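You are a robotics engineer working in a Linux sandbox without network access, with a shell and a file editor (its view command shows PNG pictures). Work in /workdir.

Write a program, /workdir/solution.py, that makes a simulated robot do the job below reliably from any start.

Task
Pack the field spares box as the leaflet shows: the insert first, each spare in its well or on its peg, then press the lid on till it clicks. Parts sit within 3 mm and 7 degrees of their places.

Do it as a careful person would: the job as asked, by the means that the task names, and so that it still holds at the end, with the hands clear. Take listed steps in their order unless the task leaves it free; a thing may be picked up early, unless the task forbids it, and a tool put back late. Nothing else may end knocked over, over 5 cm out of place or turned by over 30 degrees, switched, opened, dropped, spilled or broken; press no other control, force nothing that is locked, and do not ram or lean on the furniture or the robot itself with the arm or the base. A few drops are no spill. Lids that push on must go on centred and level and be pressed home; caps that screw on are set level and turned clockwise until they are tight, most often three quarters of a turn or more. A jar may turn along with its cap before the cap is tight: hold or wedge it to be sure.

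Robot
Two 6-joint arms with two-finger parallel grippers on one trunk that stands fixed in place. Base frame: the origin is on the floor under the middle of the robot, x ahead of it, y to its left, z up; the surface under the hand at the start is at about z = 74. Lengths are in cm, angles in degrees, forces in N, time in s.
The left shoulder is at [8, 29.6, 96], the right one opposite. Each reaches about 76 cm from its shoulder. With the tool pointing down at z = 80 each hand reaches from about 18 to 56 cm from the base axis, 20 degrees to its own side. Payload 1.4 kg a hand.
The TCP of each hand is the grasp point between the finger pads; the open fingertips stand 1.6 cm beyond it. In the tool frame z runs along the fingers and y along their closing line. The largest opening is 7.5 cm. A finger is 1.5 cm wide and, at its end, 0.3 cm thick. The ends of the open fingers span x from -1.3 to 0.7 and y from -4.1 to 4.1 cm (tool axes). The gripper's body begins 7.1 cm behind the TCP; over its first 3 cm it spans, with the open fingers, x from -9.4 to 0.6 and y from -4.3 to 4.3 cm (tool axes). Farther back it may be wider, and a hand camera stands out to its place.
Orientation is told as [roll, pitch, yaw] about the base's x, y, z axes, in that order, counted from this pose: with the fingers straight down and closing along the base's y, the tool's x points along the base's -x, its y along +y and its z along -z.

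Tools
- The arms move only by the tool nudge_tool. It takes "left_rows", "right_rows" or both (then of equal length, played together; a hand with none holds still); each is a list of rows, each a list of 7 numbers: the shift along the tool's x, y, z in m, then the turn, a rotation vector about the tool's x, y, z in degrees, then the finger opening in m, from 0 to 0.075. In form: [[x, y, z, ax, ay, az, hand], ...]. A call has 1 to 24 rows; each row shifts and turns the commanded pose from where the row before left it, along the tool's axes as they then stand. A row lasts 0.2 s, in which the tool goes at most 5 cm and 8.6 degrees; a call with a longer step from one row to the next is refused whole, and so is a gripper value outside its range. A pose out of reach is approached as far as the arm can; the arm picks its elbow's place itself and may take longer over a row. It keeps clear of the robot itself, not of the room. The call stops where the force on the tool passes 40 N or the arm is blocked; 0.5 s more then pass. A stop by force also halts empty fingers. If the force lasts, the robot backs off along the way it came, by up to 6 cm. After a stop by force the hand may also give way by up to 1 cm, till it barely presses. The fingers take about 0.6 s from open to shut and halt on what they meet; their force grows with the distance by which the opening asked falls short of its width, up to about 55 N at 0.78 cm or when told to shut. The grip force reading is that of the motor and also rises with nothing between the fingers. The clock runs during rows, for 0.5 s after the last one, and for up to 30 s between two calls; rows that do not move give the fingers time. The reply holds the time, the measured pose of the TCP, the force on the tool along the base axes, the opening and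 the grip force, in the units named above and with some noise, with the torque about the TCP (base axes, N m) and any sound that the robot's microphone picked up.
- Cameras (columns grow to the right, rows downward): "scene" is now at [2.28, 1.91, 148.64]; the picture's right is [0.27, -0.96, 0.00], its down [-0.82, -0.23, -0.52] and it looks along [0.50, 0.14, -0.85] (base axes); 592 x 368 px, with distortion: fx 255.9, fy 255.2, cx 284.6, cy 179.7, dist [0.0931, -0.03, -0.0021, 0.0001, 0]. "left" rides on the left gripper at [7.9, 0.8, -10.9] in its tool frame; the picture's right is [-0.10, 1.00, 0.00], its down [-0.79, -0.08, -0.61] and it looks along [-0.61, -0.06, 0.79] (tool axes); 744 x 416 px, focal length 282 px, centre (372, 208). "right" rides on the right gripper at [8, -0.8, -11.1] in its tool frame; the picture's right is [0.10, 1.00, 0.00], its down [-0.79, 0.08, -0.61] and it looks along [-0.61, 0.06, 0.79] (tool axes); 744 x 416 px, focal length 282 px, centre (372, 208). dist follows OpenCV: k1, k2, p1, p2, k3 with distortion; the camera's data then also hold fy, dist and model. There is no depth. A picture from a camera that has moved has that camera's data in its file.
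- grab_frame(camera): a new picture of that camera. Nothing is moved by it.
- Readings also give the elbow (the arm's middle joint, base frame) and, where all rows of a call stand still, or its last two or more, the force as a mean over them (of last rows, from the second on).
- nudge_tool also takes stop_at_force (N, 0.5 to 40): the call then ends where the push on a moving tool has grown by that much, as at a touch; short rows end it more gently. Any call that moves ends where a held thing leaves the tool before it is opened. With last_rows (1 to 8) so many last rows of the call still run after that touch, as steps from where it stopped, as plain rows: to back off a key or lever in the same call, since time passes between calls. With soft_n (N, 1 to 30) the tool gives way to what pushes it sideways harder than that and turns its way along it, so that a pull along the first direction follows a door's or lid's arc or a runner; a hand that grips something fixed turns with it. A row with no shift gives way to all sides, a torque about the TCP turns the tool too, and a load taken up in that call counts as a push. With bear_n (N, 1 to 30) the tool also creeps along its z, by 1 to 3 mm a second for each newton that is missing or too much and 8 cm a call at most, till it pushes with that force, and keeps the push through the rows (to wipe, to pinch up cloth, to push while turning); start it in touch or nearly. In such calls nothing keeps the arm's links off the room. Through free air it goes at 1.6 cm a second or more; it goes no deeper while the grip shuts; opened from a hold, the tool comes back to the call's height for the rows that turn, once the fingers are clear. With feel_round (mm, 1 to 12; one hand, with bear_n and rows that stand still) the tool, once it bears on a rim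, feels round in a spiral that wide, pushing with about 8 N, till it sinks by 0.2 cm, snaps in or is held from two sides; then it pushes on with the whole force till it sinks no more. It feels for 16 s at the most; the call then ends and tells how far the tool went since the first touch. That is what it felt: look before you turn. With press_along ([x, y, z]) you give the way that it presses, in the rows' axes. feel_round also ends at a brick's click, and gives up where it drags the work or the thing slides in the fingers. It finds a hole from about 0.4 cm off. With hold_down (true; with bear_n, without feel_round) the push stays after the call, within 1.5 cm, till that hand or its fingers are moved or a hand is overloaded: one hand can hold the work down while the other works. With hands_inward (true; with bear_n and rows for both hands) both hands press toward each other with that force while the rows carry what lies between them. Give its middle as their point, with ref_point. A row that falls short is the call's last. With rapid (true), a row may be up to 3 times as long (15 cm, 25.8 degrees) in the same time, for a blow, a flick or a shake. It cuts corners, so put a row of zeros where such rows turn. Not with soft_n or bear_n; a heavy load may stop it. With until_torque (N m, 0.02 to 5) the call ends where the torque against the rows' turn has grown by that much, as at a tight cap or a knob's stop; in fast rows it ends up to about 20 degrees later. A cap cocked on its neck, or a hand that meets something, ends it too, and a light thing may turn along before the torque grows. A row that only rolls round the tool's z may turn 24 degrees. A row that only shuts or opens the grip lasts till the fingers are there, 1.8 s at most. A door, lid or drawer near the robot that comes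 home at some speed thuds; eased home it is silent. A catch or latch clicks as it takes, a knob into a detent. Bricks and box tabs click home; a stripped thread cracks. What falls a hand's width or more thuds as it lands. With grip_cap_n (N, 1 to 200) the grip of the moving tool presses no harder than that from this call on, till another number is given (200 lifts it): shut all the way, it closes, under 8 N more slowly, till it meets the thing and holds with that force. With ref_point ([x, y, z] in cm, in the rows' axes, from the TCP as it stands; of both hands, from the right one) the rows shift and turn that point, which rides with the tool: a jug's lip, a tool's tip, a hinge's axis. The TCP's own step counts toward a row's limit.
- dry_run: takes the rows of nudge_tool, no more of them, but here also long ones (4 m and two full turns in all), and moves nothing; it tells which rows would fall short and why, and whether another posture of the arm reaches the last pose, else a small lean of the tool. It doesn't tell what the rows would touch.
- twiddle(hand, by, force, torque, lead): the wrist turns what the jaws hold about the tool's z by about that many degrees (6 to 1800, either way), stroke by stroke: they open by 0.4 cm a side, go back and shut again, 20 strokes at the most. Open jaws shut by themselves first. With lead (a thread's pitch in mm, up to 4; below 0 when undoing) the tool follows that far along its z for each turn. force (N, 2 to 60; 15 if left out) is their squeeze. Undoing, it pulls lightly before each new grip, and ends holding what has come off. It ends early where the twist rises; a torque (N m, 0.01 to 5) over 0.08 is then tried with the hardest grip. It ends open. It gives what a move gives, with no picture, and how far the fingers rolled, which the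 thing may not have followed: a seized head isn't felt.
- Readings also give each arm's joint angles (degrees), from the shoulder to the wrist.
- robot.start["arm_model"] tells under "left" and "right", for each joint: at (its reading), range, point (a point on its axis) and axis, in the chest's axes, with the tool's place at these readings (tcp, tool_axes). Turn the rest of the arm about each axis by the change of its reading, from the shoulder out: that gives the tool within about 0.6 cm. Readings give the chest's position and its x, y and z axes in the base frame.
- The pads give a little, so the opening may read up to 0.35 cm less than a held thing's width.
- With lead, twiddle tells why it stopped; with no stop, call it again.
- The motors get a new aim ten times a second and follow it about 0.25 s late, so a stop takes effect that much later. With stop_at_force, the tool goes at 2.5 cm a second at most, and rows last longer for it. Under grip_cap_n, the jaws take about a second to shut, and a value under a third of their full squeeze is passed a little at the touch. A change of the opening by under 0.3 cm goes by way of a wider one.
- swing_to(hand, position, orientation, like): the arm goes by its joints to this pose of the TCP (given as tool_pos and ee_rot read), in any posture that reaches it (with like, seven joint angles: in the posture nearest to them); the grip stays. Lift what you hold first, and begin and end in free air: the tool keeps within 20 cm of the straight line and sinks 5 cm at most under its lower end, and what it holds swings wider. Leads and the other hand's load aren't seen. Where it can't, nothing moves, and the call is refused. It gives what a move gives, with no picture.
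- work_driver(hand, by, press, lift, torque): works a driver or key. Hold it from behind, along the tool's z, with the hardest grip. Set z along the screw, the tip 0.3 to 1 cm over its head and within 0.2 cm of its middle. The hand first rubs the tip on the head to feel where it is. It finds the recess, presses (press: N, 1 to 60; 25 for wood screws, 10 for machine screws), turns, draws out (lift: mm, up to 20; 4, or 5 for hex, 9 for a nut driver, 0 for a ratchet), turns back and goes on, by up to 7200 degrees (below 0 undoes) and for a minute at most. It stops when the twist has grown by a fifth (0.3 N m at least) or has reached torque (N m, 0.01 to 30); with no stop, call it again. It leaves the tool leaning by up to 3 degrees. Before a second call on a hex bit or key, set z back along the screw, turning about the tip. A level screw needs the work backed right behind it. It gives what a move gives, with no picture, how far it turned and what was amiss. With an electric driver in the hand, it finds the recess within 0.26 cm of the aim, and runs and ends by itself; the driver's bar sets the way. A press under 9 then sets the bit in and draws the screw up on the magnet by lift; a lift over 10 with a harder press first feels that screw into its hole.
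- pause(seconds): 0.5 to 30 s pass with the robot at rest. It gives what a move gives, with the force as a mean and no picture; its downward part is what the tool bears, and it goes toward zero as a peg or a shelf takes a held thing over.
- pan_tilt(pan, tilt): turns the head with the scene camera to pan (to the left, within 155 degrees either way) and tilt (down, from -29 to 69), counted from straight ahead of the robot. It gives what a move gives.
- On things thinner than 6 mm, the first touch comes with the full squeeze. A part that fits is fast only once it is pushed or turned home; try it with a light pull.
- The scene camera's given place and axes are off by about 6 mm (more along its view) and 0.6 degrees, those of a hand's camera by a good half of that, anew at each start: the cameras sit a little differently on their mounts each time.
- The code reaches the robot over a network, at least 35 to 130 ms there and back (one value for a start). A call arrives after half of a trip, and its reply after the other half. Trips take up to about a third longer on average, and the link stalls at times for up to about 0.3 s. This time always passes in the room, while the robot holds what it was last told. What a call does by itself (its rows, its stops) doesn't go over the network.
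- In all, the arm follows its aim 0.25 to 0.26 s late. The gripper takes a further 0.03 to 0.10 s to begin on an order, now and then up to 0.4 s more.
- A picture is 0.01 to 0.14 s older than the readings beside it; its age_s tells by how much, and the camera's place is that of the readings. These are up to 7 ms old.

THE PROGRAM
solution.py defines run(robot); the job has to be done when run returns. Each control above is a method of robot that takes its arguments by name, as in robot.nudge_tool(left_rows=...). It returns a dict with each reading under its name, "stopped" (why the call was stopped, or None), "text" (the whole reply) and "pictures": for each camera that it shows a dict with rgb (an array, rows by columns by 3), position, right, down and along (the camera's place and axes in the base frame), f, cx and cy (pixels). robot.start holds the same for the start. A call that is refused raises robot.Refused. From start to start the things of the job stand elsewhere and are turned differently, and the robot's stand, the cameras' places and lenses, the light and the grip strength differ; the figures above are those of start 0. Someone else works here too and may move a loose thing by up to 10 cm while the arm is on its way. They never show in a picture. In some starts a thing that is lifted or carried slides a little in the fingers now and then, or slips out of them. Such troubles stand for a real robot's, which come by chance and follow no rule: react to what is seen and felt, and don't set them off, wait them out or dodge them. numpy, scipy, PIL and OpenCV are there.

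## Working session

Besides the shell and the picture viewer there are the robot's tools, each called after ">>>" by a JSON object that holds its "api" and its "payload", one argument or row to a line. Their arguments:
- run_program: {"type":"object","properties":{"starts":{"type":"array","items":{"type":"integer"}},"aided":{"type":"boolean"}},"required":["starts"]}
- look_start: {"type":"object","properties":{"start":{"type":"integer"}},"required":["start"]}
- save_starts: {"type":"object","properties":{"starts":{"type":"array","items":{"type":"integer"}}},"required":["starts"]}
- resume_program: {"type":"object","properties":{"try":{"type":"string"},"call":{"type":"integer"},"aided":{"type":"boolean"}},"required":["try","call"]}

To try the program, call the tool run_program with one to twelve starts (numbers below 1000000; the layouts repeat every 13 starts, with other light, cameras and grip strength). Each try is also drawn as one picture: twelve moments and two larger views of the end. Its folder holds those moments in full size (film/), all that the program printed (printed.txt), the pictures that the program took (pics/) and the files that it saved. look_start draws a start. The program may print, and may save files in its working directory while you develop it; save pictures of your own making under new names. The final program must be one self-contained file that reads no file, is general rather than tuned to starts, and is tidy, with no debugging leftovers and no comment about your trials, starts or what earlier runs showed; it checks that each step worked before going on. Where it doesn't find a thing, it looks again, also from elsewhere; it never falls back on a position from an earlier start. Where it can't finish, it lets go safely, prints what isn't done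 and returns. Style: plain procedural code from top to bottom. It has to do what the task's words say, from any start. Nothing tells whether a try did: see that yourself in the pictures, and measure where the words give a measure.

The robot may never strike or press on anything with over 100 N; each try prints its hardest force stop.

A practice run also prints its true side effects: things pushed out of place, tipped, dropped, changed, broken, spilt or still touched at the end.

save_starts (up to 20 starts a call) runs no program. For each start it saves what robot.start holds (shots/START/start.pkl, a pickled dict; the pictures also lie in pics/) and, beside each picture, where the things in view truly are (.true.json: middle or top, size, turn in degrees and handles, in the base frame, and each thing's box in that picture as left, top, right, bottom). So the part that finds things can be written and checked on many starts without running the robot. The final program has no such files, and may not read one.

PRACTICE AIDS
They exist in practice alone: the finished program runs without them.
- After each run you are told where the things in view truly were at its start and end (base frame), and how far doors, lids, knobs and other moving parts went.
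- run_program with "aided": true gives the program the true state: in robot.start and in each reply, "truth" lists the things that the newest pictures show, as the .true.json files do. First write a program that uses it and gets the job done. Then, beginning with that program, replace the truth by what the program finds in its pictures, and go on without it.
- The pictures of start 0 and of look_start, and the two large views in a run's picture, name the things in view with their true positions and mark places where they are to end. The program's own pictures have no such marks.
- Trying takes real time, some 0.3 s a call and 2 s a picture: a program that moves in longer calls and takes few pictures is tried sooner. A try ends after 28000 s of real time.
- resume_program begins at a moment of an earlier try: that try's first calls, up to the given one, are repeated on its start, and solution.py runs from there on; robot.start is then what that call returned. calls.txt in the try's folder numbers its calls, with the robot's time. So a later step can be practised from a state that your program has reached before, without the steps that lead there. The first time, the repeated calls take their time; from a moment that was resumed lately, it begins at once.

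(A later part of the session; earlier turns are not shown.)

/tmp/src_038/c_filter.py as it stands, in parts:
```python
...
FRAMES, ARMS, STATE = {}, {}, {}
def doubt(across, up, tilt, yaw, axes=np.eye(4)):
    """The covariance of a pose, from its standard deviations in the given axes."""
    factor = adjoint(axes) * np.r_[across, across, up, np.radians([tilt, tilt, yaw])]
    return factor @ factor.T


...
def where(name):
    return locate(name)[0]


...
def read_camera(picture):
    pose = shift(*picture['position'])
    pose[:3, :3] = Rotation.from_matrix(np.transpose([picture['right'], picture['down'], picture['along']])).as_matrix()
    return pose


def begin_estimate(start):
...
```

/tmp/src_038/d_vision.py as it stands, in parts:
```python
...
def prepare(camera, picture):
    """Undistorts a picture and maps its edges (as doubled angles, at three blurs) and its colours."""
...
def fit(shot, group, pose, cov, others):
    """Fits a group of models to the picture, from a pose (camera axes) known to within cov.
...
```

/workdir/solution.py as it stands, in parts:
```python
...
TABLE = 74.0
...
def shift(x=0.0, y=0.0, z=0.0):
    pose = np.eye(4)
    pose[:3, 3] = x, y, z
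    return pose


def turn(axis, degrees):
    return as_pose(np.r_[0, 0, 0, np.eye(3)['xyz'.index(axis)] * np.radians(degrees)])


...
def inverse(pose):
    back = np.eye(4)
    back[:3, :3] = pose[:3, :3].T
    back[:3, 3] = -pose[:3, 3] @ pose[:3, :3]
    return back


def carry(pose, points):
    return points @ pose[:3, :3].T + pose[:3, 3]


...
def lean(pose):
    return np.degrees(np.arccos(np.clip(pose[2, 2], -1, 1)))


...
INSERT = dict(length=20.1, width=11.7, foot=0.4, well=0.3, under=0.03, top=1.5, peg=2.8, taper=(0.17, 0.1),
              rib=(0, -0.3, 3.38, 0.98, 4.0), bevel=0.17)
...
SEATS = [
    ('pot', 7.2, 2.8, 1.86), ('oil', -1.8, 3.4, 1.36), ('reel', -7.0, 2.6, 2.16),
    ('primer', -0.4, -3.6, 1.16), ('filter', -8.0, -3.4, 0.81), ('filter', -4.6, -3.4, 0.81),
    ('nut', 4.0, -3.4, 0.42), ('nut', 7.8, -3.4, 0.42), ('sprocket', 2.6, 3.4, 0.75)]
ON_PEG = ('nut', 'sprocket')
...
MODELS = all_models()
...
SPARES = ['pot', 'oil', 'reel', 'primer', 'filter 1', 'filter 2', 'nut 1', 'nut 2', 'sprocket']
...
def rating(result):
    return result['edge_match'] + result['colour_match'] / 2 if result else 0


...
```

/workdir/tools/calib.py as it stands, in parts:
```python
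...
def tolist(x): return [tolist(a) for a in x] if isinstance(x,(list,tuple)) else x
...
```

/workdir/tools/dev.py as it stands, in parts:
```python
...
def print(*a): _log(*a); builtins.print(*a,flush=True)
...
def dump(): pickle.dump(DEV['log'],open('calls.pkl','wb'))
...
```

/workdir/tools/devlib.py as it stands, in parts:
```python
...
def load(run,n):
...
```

```bash
cd /workdir && sed -n '/^def fit(/,/^def /p' src/d_vision.py; grep -n "^def " src/d_vision.py src/c_filter.py; sed -n '/^def doubt/,/^def /p' src/*.py; grep -n -A4 "^SEATS\|^INSERT\|^BOX" src/b_models.py; sed -n '/^def begin_estimate/,/^def /p' src/*.py
```

```text
def fit(shot, group, pose, cov, others):
    """Fits a group of models to the picture, from a pose (camera axes) known to within cov.
    Gives None if too little of it shows."""
    cov = cov + np.eye(6) * 1e-9
    view = outlook(shot, group, pose, others)
    if len(view['points']) < 12:
        return None
    step = rough_step(shot, view, pose, cov)
    for reach in (4, 2.5, 1.5):
        now = pose @ as_pose(step)
        view = outlook(shot, group, now, others)
        if len(view['points']) < 12:
            return None
        gaps, found = nearest_edges(shot, view, reach)
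        slopes = pixel_slopes(shot, now, view['points'], view['normals'])
        wanted = gaps + slopes @ step
        distinct = len(np.unique(view['pixels'] // 4, axis=0))
        worth = min(distinct, 40) / len(gaps) / 0.4 ** 2
        for _ in range(4):
            weights = worth * found / (1 + ((wanted - slopes @ step) / (0.3 * reach)) ** 2)
            information, pull = slopes.T @ (weights[:, None] * slopes), slopes.T @ (weights * wanted)
            step = np.linalg.solve(cov @ information + np.eye(6), cov @ pull)
    misses = wanted - slopes @ step
    return dict(view, pose=pose @ as_pose(step), information=information, pull=pull, distinct=distinct,
                misses=misses, found=found, slopes=slopes, weights=weights, wanted=wanted, step=step,  # DEV
                surprise=step @ np.linalg.solve(cov, step), edge_match=np.mean(found / (1 + (misses / 0.8) ** 4)),
                colour_match=colour_scores(shot, view, now, np.zeros((1, 3)))[0])


src/d_vision.py:6:def colour_maps(image):
src/d_vision.py:22:def prepare(camera, picture):
src/d_vision.py:42:def project(shot, points):
src/d_vision.py:46:def sample(image, pixels, method=cv2.INTER_LINEAR):
src/d_vision.py:51:def in_picture(shot, points, border=3):
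src/d_vision.py:57:def blocked(model, eye, points, grow):
src/d_vision.py:72:def scenery(shot, without=()):
src/d_vision.py:79:def crease_points(creases, eye):
src/d_vision.py:89:def shown_points(shot, model, pose, others, most):
src/d_vision.py:112:def outlook(shot, group, pose, others=(), most=400):
src/d_vision.py:130:def pixel_slopes(shot, pose, points, normals):
src/d_vision.py:138:def edge_scores(shot, view, pose, steps, blur):
src/d_vision.py:146:def colour_scores(shot, view, pose, shifts):
src/d_vision.py:158:def rough_step(shot, view, pose, cov):
src/d_vision.py:173:def nearest_edges(shot, view, reach):
src/d_vision.py:193:def fit(shot, group, pose, cov, others):
src/c_filter.py:13:def doubt(across, up, tilt, yaw, axes=np.eye(4)):
src/c_filter.py:19:def room_axes(pose):
src/c_filter.py:24:def set_frame(name, parent, pose, cov, **more):
src/c_filter.py:35:def is_lost(name):
src/c_filter.py:40:def loosen(name, cov):
src/c_filter.py:45:def rehang(name, parent):
src/c_filter.py:54:def lose(name):
src/c_filter.py:60:def joint_errors(hand, joints, lag):
src/c_filter.py:68:def note_joints(hand, joints):
src/c_filter.py:80:def locate(name):
src/c_filter.py:98:def where(name):
src/c_filter.py:102:def between(first, second):
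src/c_filter.py:108:def learn(slope, information, pull):
src/c_filter.py:121:def read_tool(reply, hand):
src/c_filter.py:127:def read_joints(reply, hand):
src/c_filter.py:137:def read_camera(picture):
src/c_filter.py:143:def begin_estimate(start):
def doubt(across, up, tilt, yaw, axes=np.eye(4)):
    """The covariance of a pose, from its standard deviations in the given axes."""
    factor = adjoint(axes) * np.r_[across, across, up, np.radians([tilt, tilt, yaw])]
    return factor @ factor.T


def room_axes(pose):
11:BOX = dict(length=21.0, width=12.6, height=5.8, wall=0.27, floor=0.29, bevel=0.165, corner=0.41)
12:INSERT = dict(length=20.1, width=11.7, foot=0.4, well=0.3, under=0.03, top=1.5, peg=2.8, taper=(0.17, 0.1),
13-              rib=(0, -0.3, 3.38, 0.98, 4.0), bevel=0.17)
14-LID = dict(length=21.0, width=12.6, plug=0.6, under=0.85, top=0.92, bevel=0.12, handle=(0, 0, 5.93, 1.37, 2.7),
15-           handle_bevel=0.26)
16-# Each spare's seat in the leaflet's order: kind, x and y on the insert, radius of the well or peg.
17:SEATS = [
18-    ('pot', 7.2, 2.8, 1.86), ('oil', -1.8, 3.4, 1.36), ('reel', -7.0, 2.6, 2.16),
19-    ('primer', -0.4, -3.6, 1.16), ('filter', -8.0, -3.4, 0.81), ('filter', -4.6, -3.4, 0.81),
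20-    ('nut', 4.0, -3.4, 0.42), ('nut', 7.8, -3.4, 0.42), ('sprocket', 2.6, 3.4, 0.75)]
21-ON_PEG = ('nut', 'sprocket')
def begin_estimate(start):
    FRAMES.clear()
    STATE.update(cov=np.zeros((STATES, STATES)), random=np.random.default_rng(0))
    for k, hand in enumerate(SIDE):
        tool = read_tool(start, hand)
        joints, own = read_joints(start, hand), slice(k * len(ARM_SPREAD), (k + 1) * len(ARM_SPREAD))
        mount = inverse(tool) @ read_camera(start['pictures'][hand])
        ARMS[hand] = dict(states=own, errors=ARM_USUAL.copy(), joints=joints, command=joints, lag=0)
        STATE['cov'][own, own] = np.diag(ARM_SPREAD ** 2)
        set_frame(hand + ' foot', None, np.eye(4), doubt(0.5, 0.5, 0.4, 0.2, shift(6, 30 * SIDE[hand], 96)))
        set_frame(hand, hand + ' foot', np.eye(4), WOBBLE, model=gripper_model(start[hand + '_grip_width']))
        set_frame(hand + ' camera', hand, mount, doubt(0.25, 0.6, 0.35, 0.35))
        note_joints(hand, joints)


# ---------------------------------------------------------------- fitting models to a picture

GAMMA = 2.3


def colour_maps(image):
```

```bash
cd /workdir && export OMP_NUM_THREADS=1 OPENBLAS_NUM_THREADS=1 && sed -n 22,41p src/d_vision.py && sed -n 72,78p src/d_vision.py && sed -n 137,142p src/c_filter.py && cat > /tmp/t42.py <<'P'
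import sys,json,pickle,glob,numpy as np
from PIL import Image
sys.path.insert(0,'/workdir'); sys.dont_write_bytecode=True
from solution import *
import solution as S
R={133:(924,44.9,17.4,37),134:(895,41.1,28.6,-161),135:(771,38.6,17.1,31),136:(1234,58.5,21.9,1),137:(898,54.8,23.5,163),138:(807,53.1,8.9,-88),139:(1065,50.2,14.4,4),140:(805,38,10.1,177),141:(1000,40.5,13.8,102),142:(855,54.6,26.1,-88)}
start=pickle.load(open(sorted(glob.glob('shots/*/start.pkl'))[0],'rb'))
for s,(n,x,y,yaw) in R.items():
    begin_estimate(start)
    f=f'runs/039_start{s}/pics/{n}_left'
    pic=dict(json.load(open(f+'.json')),rgb=np.array(Image.open(f+'.png').convert('RGB')))
    shot=prepare('left',pic); cam=inverse(read_camera(pic))
    seats=[(MODELS[k],shift(a,b,INSERT['top'] if k in ON_PEG else INSERT['well'])) for k,a,b,_ in SEATS]
    grip=[(FRAMES['left']['model'],inverse(where('left camera'))@where('left'))]
    best=None
    for flip in (0,180):
        group=[(MODELS['insert'],np.eye(4)),(MODELS['box'],shift(z=-INSERT['foot']))]+seats
        for t in range(4):
            r=fit(shot,group,cam@shift(x,y,TABLE+INSERT['foot'])@turn('z',yaw+flip),doubt(1.5,1.2,3,4),[])
            r=r and fit(shot,group,r['pose'],doubt(.3,.3,1,1),[])
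            if r and (best is None or rating(r)>rating(best)): best=r
    P=best['pose']; out=[]
    for i,(m,seat) in enumerate(seats):
        others=[(mm,P@pp) for j,(mm,pp) in enumerate(group) if j!=i+2]
        spins=range(0,60,10) if SEATS[i][0]=='nut' else [0]
        r=max((fit(shot,[(m,np.eye(4))],P@seat@turn('z',a),doubt(.3,.3,7,10),others) for a in spins),key=lambda r:r['edge_match'] if r else 0)
        d=inverse(P@seat)@r['pose']; mid=carry(d,m['middle'])-m['middle']
        out.append(f"{SPARES[i][:4]} {10*np.linalg.norm(mid):.1f}mm/{lean(d):.0f}°({r['edge_match']:.1f})")
    print(s,f"{rating(best):.2f}",' '.join(out))
P
python3 /tmp/t42.py
```

```text
def prepare(camera, picture):
    """Undistorts a picture and maps its edges (as doubled angles, at three blurs) and its colours."""
    lens = np.array([[picture['f'], 0, picture['cx'] - 0.5],
                     [0, picture.get('fy', picture['f']), picture['cy'] - 0.5], [0, 0, 1]])
    rgb = np.asarray(picture['rgb'], np.float32)
    if 'dist' in picture:
        distortion = np.array(picture['dist'], float)
        maps = cv2.initUndistortRectifyMap(lens, distortion, None, lens, rgb.shape[1::-1], cv2.CV_32F)
        rgb = cv2.remap(rgb, *maps, cv2.INTER_CUBIC, borderMode=cv2.BORDER_REPLICATE)
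    image = cv2.GaussianBlur(rgb, (0, 0), 0.6)
    dx, dy = cv2.Scharr(image, -1, 1, 0) / 32, cv2.Scharr(image, -1, 0, 1) / 32
    xx, yy, xy = (dx * dx).sum(2), (dy * dy).sum(2), (dx * dy).sum(2)
    faint = np.hypot(1.5 * np.sqrt(np.median(xx + yy)), 0.04 * image.mean(2)).astype(np.float32)
    edges = np.dstack([xx - yy, 2 * xy]) / (xx + yy + faint ** 2 + 0.1)[..., None]
    return dict(camera=camera + ' camera', image=image, faint=faint, focal=np.diag(lens)[:2], centre=lens[:2, 2],
                up=read_camera(picture)[2, :3],
                edges=[edges] + [cv2.GaussianBlur(edges, (0, 0), blur) for blur in (1.2, 2.5)],
                colours=colour_maps(image), light=cv2.GaussianBlur((rgb.clip(0) / 255) ** GAMMA, (0, 0), 0.6))


def scenery(shot, without=()):
    """The models that may hide something, each with its pose in the camera's axes."""
    back = inverse(where(shot['camera']))
    return [(frame['model'], back @ where(name)) for name, frame in FRAMES.items()
            if 'model' in frame and name not in without and not is_lost(name)]


def read_camera(picture):
    pose = shift(*picture['position'])
    pose[:3, :3] = Rotation.from_matrix(np.transpose([picture['right'], picture['down'], picture['along']])).as_matrix()
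    return pose


133 1.17 pot 1.6mm/0°(0.9) oil 1.4mm/1°(0.8) reel 0.3mm/1°(1.0) prim 2.5mm/2°(0.8) filt 1.7mm/2°(0.7) filt 1.9mm/12°(0.6) nut  1.2mm/1°(0.9) nut  0.3mm/1°(0.9) spro 0.6mm/1°(0.7)
134 1.05 pot 2.3mm/1°(0.8) oil 3.1mm/2°(0.9) reel 0.6mm/0°(0.9) prim 1.8mm/1°(0.9) filt 2.9mm/3°(0.7) filt 1.9mm/3°(0.7) nut  1.4mm/3°(0.8) nut  1.6mm/3°(0.7) spro 2.0mm/1°(1.0)Traceback (most recent call last):
  File "/tmp/t42.py", line 27, in <module>
    d=inverse(P@seat)@r['pose']; mid=carry(d,m['middle'])-m['middle']
                      ~^^^^^^^^
TypeError: 'NoneType' object is not subscriptable
```

```bash
cd /workdir && cmp solution.py tools/solution_039.py && python3 - <<'P'
import glob,os
N={133:924,134:895,135:771,136:1234,137:898,138:807,139:1065,140:805,141:1000,142:855}
for s,n in N.items():
    pics=sorted(int(os.path.basename(f).split('_')[0]) for f in glob.glob(f'runs/039_start{s}/pics/*.png')); pics=[p for p in pics if p]
    grabs=[l.split()[:2] for l in open(f'runs/039_start{s}/calls.txt') if 'grab_frame' in l]
    print(s,len(pics),len(grabs),grabs[pics.index(n)])
P
cat > solution.py <<'P'
import json


def run(robot):
    with open('truth.json', 'w') as out:
        json.dump(robot.start['truth'], out, default=lambda value: value.tolist())
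P
head -3 runs/039_start133/calls.txt; cat $(ls shots/*/pics/*left.true.json shots/*/*left.true.json 2>/dev/null | head -1) | head -c 900
```

```text
133 157 157 ['870', '1105.2']
134 154 154 ['843', '986.8']
135 141 141 ['721', '913.6']
136 180 180 ['1178', '1285.6']
137 149 149 ['849', '1054.3']
138 141 141 ['756', '945.0']
139 163 163 ['1014', '1197.3']
140 139 139 ['756', '892.8']
141 160 160 ['951', '1163.3']
142 139 139 ['803', '890.6']
1 1.4 s swing_to
2 2.2 s swing_to
3 7.8 s nudge_tool
{"time_s": 0.0, "things": [{"name": "field spares box", "centre": [53.0, 17.5, 76.9], "size": [21.0, 12.6, 5.8], "yaw": 85.0, "tilt": 0, "foot_top_z": [74.0, 79.8], "box": [261, 197, 419, 284]}, {"name": "moulded insert", "centre": [50.7, 45.7, 76.4], "size": [20.1, 11.7, 4.0], "yaw": -88.0, "tilt": 0, "foot_top_z": [74.4, 78.4], "box": [463, 161, 624, 240]}, {"name": "starter cord reel", "centre": [67.6, 21.1, 75.5], "size": [4.2, 4.2, 3.1], "yaw": 146.0, "tilt": 0, "foot_top_z": [74.0, 77.1], "box": [366, 283, 389, 306]}, {"name": "fuel filter", "centre": [38.3, 19.8, 75.8], "size": [1.5, 1.5, 3.7], "yaw": -47.0, "tilt": 0, "foot_top_z": [74.0, 77.7], "box": [337, 139, 351, 159]}, {"name": "fuel filter", "centre": [51.6, -12.8, 76.2], "size": [1.5, 1.5, 3.7], "yaw": -25.0, "tilt": 0, "foot_top_z": [74.4, 78.1], "box": [146, 238, 167, 258]}, {"name": "mixing oil shot", "centre": [57.6, 
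```

>>> {"api": "resume_program", "payload": {
  "try": "039_start133",
  "call": 870,
  "aided": true
}}

```text
start 133: the program ran to its end; ended at 1105 s after 0 calls; force stops 0; side effects: none; picture: runs/040_start133/film.png
truly, at the start (base frame, cm): field spares box middle [44.5, 17.0, 76.9], turned 37.0 degrees; moulded insert middle [49.9, 44.7, 76.4], turned -93.0 degrees; starter cord reel middle [34.8, -12.0, 75.5], turned -99.0 degrees; fuel filter middle [55.2, -21.8, 75.8], turned 55.0 degrees; fuel filter middle [57.1, -13.0, 76.2], turned 79.0 degrees; mixing oil shot middle [46.3, -10.4, 76.4], turned -52.0 degrees; gear grease pot middle [68.0, 11.9, 75.6], turned -155.0 degrees; fuel primer middle [67.1, -23.7, 75.5], turned 60.0 degrees; rim sprocket middle [38.9, -1.7, 74.6], turned 167.0 degrees; long cover nut middle [49.3, -22.8, 74.8], turned -55.0 degrees; long cover nut middle [47.7, -28.8, 74.8], turned -59.0 degrees; spares box lid middle [63.8, 44.0, 75.7], turned -93.0 degrees; picking tray middle [54.5, -7.5, 74.6], turned -90.0 degrees
truly, at the end (base frame, cm): field spares box middle [45.0, 17.4, 76.9], turned 37.0 degrees; moulded insert middle [45.1, 17.4, 76.4], turned -143.0 degrees; starter cord reel middle [52.2, 19.6, 76.2], turned -45.0 degrees; fuel filter middle [46.7, 23.0, 76.5], turned -98.0 degrees; fuel filter middle [49.5, 25.0, 76.5], turned 126.0 degrees; mixing oil shot middle [48.5, 15.8, 76.7], turned -54.0 degrees; gear grease pot middle [41.0, 10.8, 76.3], turned -125.0 degrees; fuel primer middle [43.4, 20.5, 76.2], turned 138.0 degrees; rim sprocket middle [45.1, 13.1, 76.5], turned 161.0 degrees; long cover nut middle [36.9, 15.5, 76.7], turned -23.0 degrees; long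 cover nut middle [39.9, 17.8, 76.7], turned -8.0 degrees; spares box lid middle [63.8, 44.0, 75.7], turned -93.0 degrees; picking tray middle [54.5, -7.5, 74.6], turned -90.0 degrees; lid tray middle [56.9, 44.3, 74.6], turned -93.0 degrees; field spares leaflet middle [83.0, 18.0, 87.3], turned -90.0 degrees
```

>>> {"api": "resume_program", "payload": {
  "try": "039_start134",
  "call": 843,
  "aided": true
}}

```text
start 134: the program ran to its end; ended at 987 s after 0 calls; force stops 0; side effects: none; picture: runs/041_start134/film.png
truly, at the start (base frame, cm): field spares box middle [41.3, 28.7, 76.9], turned -161.0 degrees; moulded insert middle [50.7, 55.2, 76.4], turned -91.0 degrees; starter cord reel middle [66.2, 30.6, 75.5], turned 57.0 degrees; fuel filter middle [46.3, 14.8, 75.8], turned -88.0 degrees; mixing oil shot middle [39.0, 11.2, 76.0], turned -148.0 degrees; gear grease pot middle [60.3, 18.4, 75.6], turned 160.0 degrees; fuel primer middle [71.0, 2.0, 75.5], turned 83.0 degrees; rim sprocket middle [54.0, -12.9, 74.6], turned -5.0 degrees; long cover nut middle [33.9, 4.0, 74.8], turned 94.0 degrees; long cover nut middle [40.0, 2.0, 74.8], turned 40.0 degrees; spares box lid middle [64.6, 55.0, 75.7], turned -91.0 degrees; picking tray middle [54.5, 2.5, 74.6], turned -90.0 degrees; lid tray middle [57.7, 55.1, 74.6], turned -91.0 degrees
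truly, at the end (base frame, cm): field spares box middle [41.2, 28.6, 76.9], turned -161.0 degrees; moulded insert middle [41.1, 28.6, 76.4], turned 19.0 degrees; starter cord reel middle [33.5, 28.9, 76.2], turned 65.0 degrees; fuel filter middle [37.8, 23.9, 76.5], turned -50.0 degrees; fuel filter middle [34.5, 22.8, 76.5], turned 4.0 degrees; mixing oil shot middle [38.2, 31.3, 76.7], turned -163.0 degrees; gear grease pot middle [47.0, 33.7, 76.3], turned -134.0 degrees; fuel primer middle [41.9, 25.1, 76.2], turned 28.0 degrees; rim sprocket middle [42.5, 32.7, 76.5], turned 5.0 degrees; long cover nut middle [45.9, 26.7, 76.7], turned 140.0 degrees; long cover nut middle [49.6, 28.0, 76.7], turned 64.0 degrees; spares box lid middle [28.1, 1.1, 75.4], turned -179.0 degrees; picking tray middle [54.5, 2.5, 74.6], turned -90.0 degrees; lid tray middle [57.7, 55.1, 74.6], turned -91.0 degrees
```

```bash
cd /workdir && cp solution.py /tmp/stub.py && cp tools/solution_039.py solution.py && ls -t runs | head -3
```

```text
041_start134
040_start133
039_start136
```

```bash
cd /workdir && export OMP_NUM_THREADS=1 OPENBLAS_NUM_THREADS=1 && python3 - <<'P'
import json,numpy as np,sys
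sys.dont_write_bytecode=True
from solution import SEATS
K={'gear grease pot':'pot','mixing oil shot':'oil','starter cord reel':'reel','fuel primer':'primer','fuel filter':'filter','long cover nut':'nut','rim sprocket':'sprocket'}
for r in ('040_start133','041_start134'):
    t=json.load(open(f'runs/{r}/truth.json'))
    if isinstance(t,dict): t=t.get('things',t)
    ins=next(x for x in t if x['name']=='moulded insert'); box=next(x for x in t if x['name']=='field spares box')
    a=np.radians(ins['yaw']); R=np.array([[np.cos(a),-np.sin(a)],[np.sin(a),np.cos(a)]])
    print(r,'insert off box',np.round(10*np.linalg.norm(np.subtract(ins['centre'],box['centre'])[:2]),1),'mm, tilt',ins['tilt'])
    for x in t:
        if x['name'] in K:
            p=R.T@(np.subtract(x['centre'],ins['centre'])[:2])
            d=min(np.hypot(p[0]-s[1],p[1]-s[2]) for s in SEATS if s[0]==K[x['name']])
            print(f"   {K[x['name']]:9s}{10*d:.1f} mm  tilt {x['tilt']}  foot {x['foot_top_z'][0]}")
P
cmp solution.py tools/solution_039.py && cmp solution.py runs/039_start133/solution.py && echo "final program in place"; wc -l solution.py; head -30 solution.py
```

```text
040_start133 insert off box 1.0 mm, tilt 0
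   reel     0.8 mm  tilt 0  foot 74.7
   filter   1.2 mm  tilt 0  foot 74.7
   filter   0.9 mm  tilt 0  foot 74.7
   oil      0.9 mm  tilt 0  foot 74.7
   pot      0.5 mm  tilt 0  foot 74.7
   primer   1.5 mm  tilt 0  foot 74.7
   sprocket 0.4 mm  tilt 0  foot 75.9
   nut      1.1 mm  tilt 0  foot 75.9
   nut      1.0 mm  tilt 0  foot 75.9
041_start134 insert off box 1.0 mm, tilt 0
   reel     1.8 mm  tilt 0  foot 74.7
   filter   0.6 mm  tilt 0  foot 74.7
   filter   1.4 mm  tilt 0  foot 74.7
   oil      1.2 mm  tilt 0  foot 74.7
   pot      1.1 mm  tilt 0  foot 74.7
   primer   0.3 mm  tilt 0  foot 74.7
   sprocket 0.6 mm  tilt 0  foot 75.9
   nut      0.9 mm  tilt 0  foot 75.9
   nut      0.8 mm  tilt 0  foot 75.9
final program in place
2038 solution.py
"""Pack the field spares box: the insert, the nine spares, then the lid.

Lengths are in cm and joint angles in degrees; poses are 4 x 4 matrices.
Outline models of the things are fitted to every picture. A Kalman filter joins
the fits into one estimate of the things, the cameras and the arms' errors.
"""
import functools
import itertools

import cv2
import numpy as np
from scipy.spatial import ConvexHull
from scipy.spatial.transform import Rotation

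# ---------------------------------------------------------------- geometry

TABLE = 74.0
TRAY_FLOOR = 0.4
SIDE = {'left': 1, 'right': -1}
DOWN = np.diag([-1.0, 1.0, -1.0, 1.0])
JOINT_LOW = np.array([-148, -88, 2, -88, 2, -118])
JOINT_HIGH = np.array([173, 118, 175, 88, 178, 118])
UPPER_ARM, FOREARM, FOREARM_BEND = 26.4, np.hypot(24.5, 6), np.arctan2(6, 24.5)
WRIST = np.array([-4.4, 0, -16.63])


def unit(v):
    return v / (np.linalg.norm(v, axis=-1, keepdims=True) + 1e-12)
```

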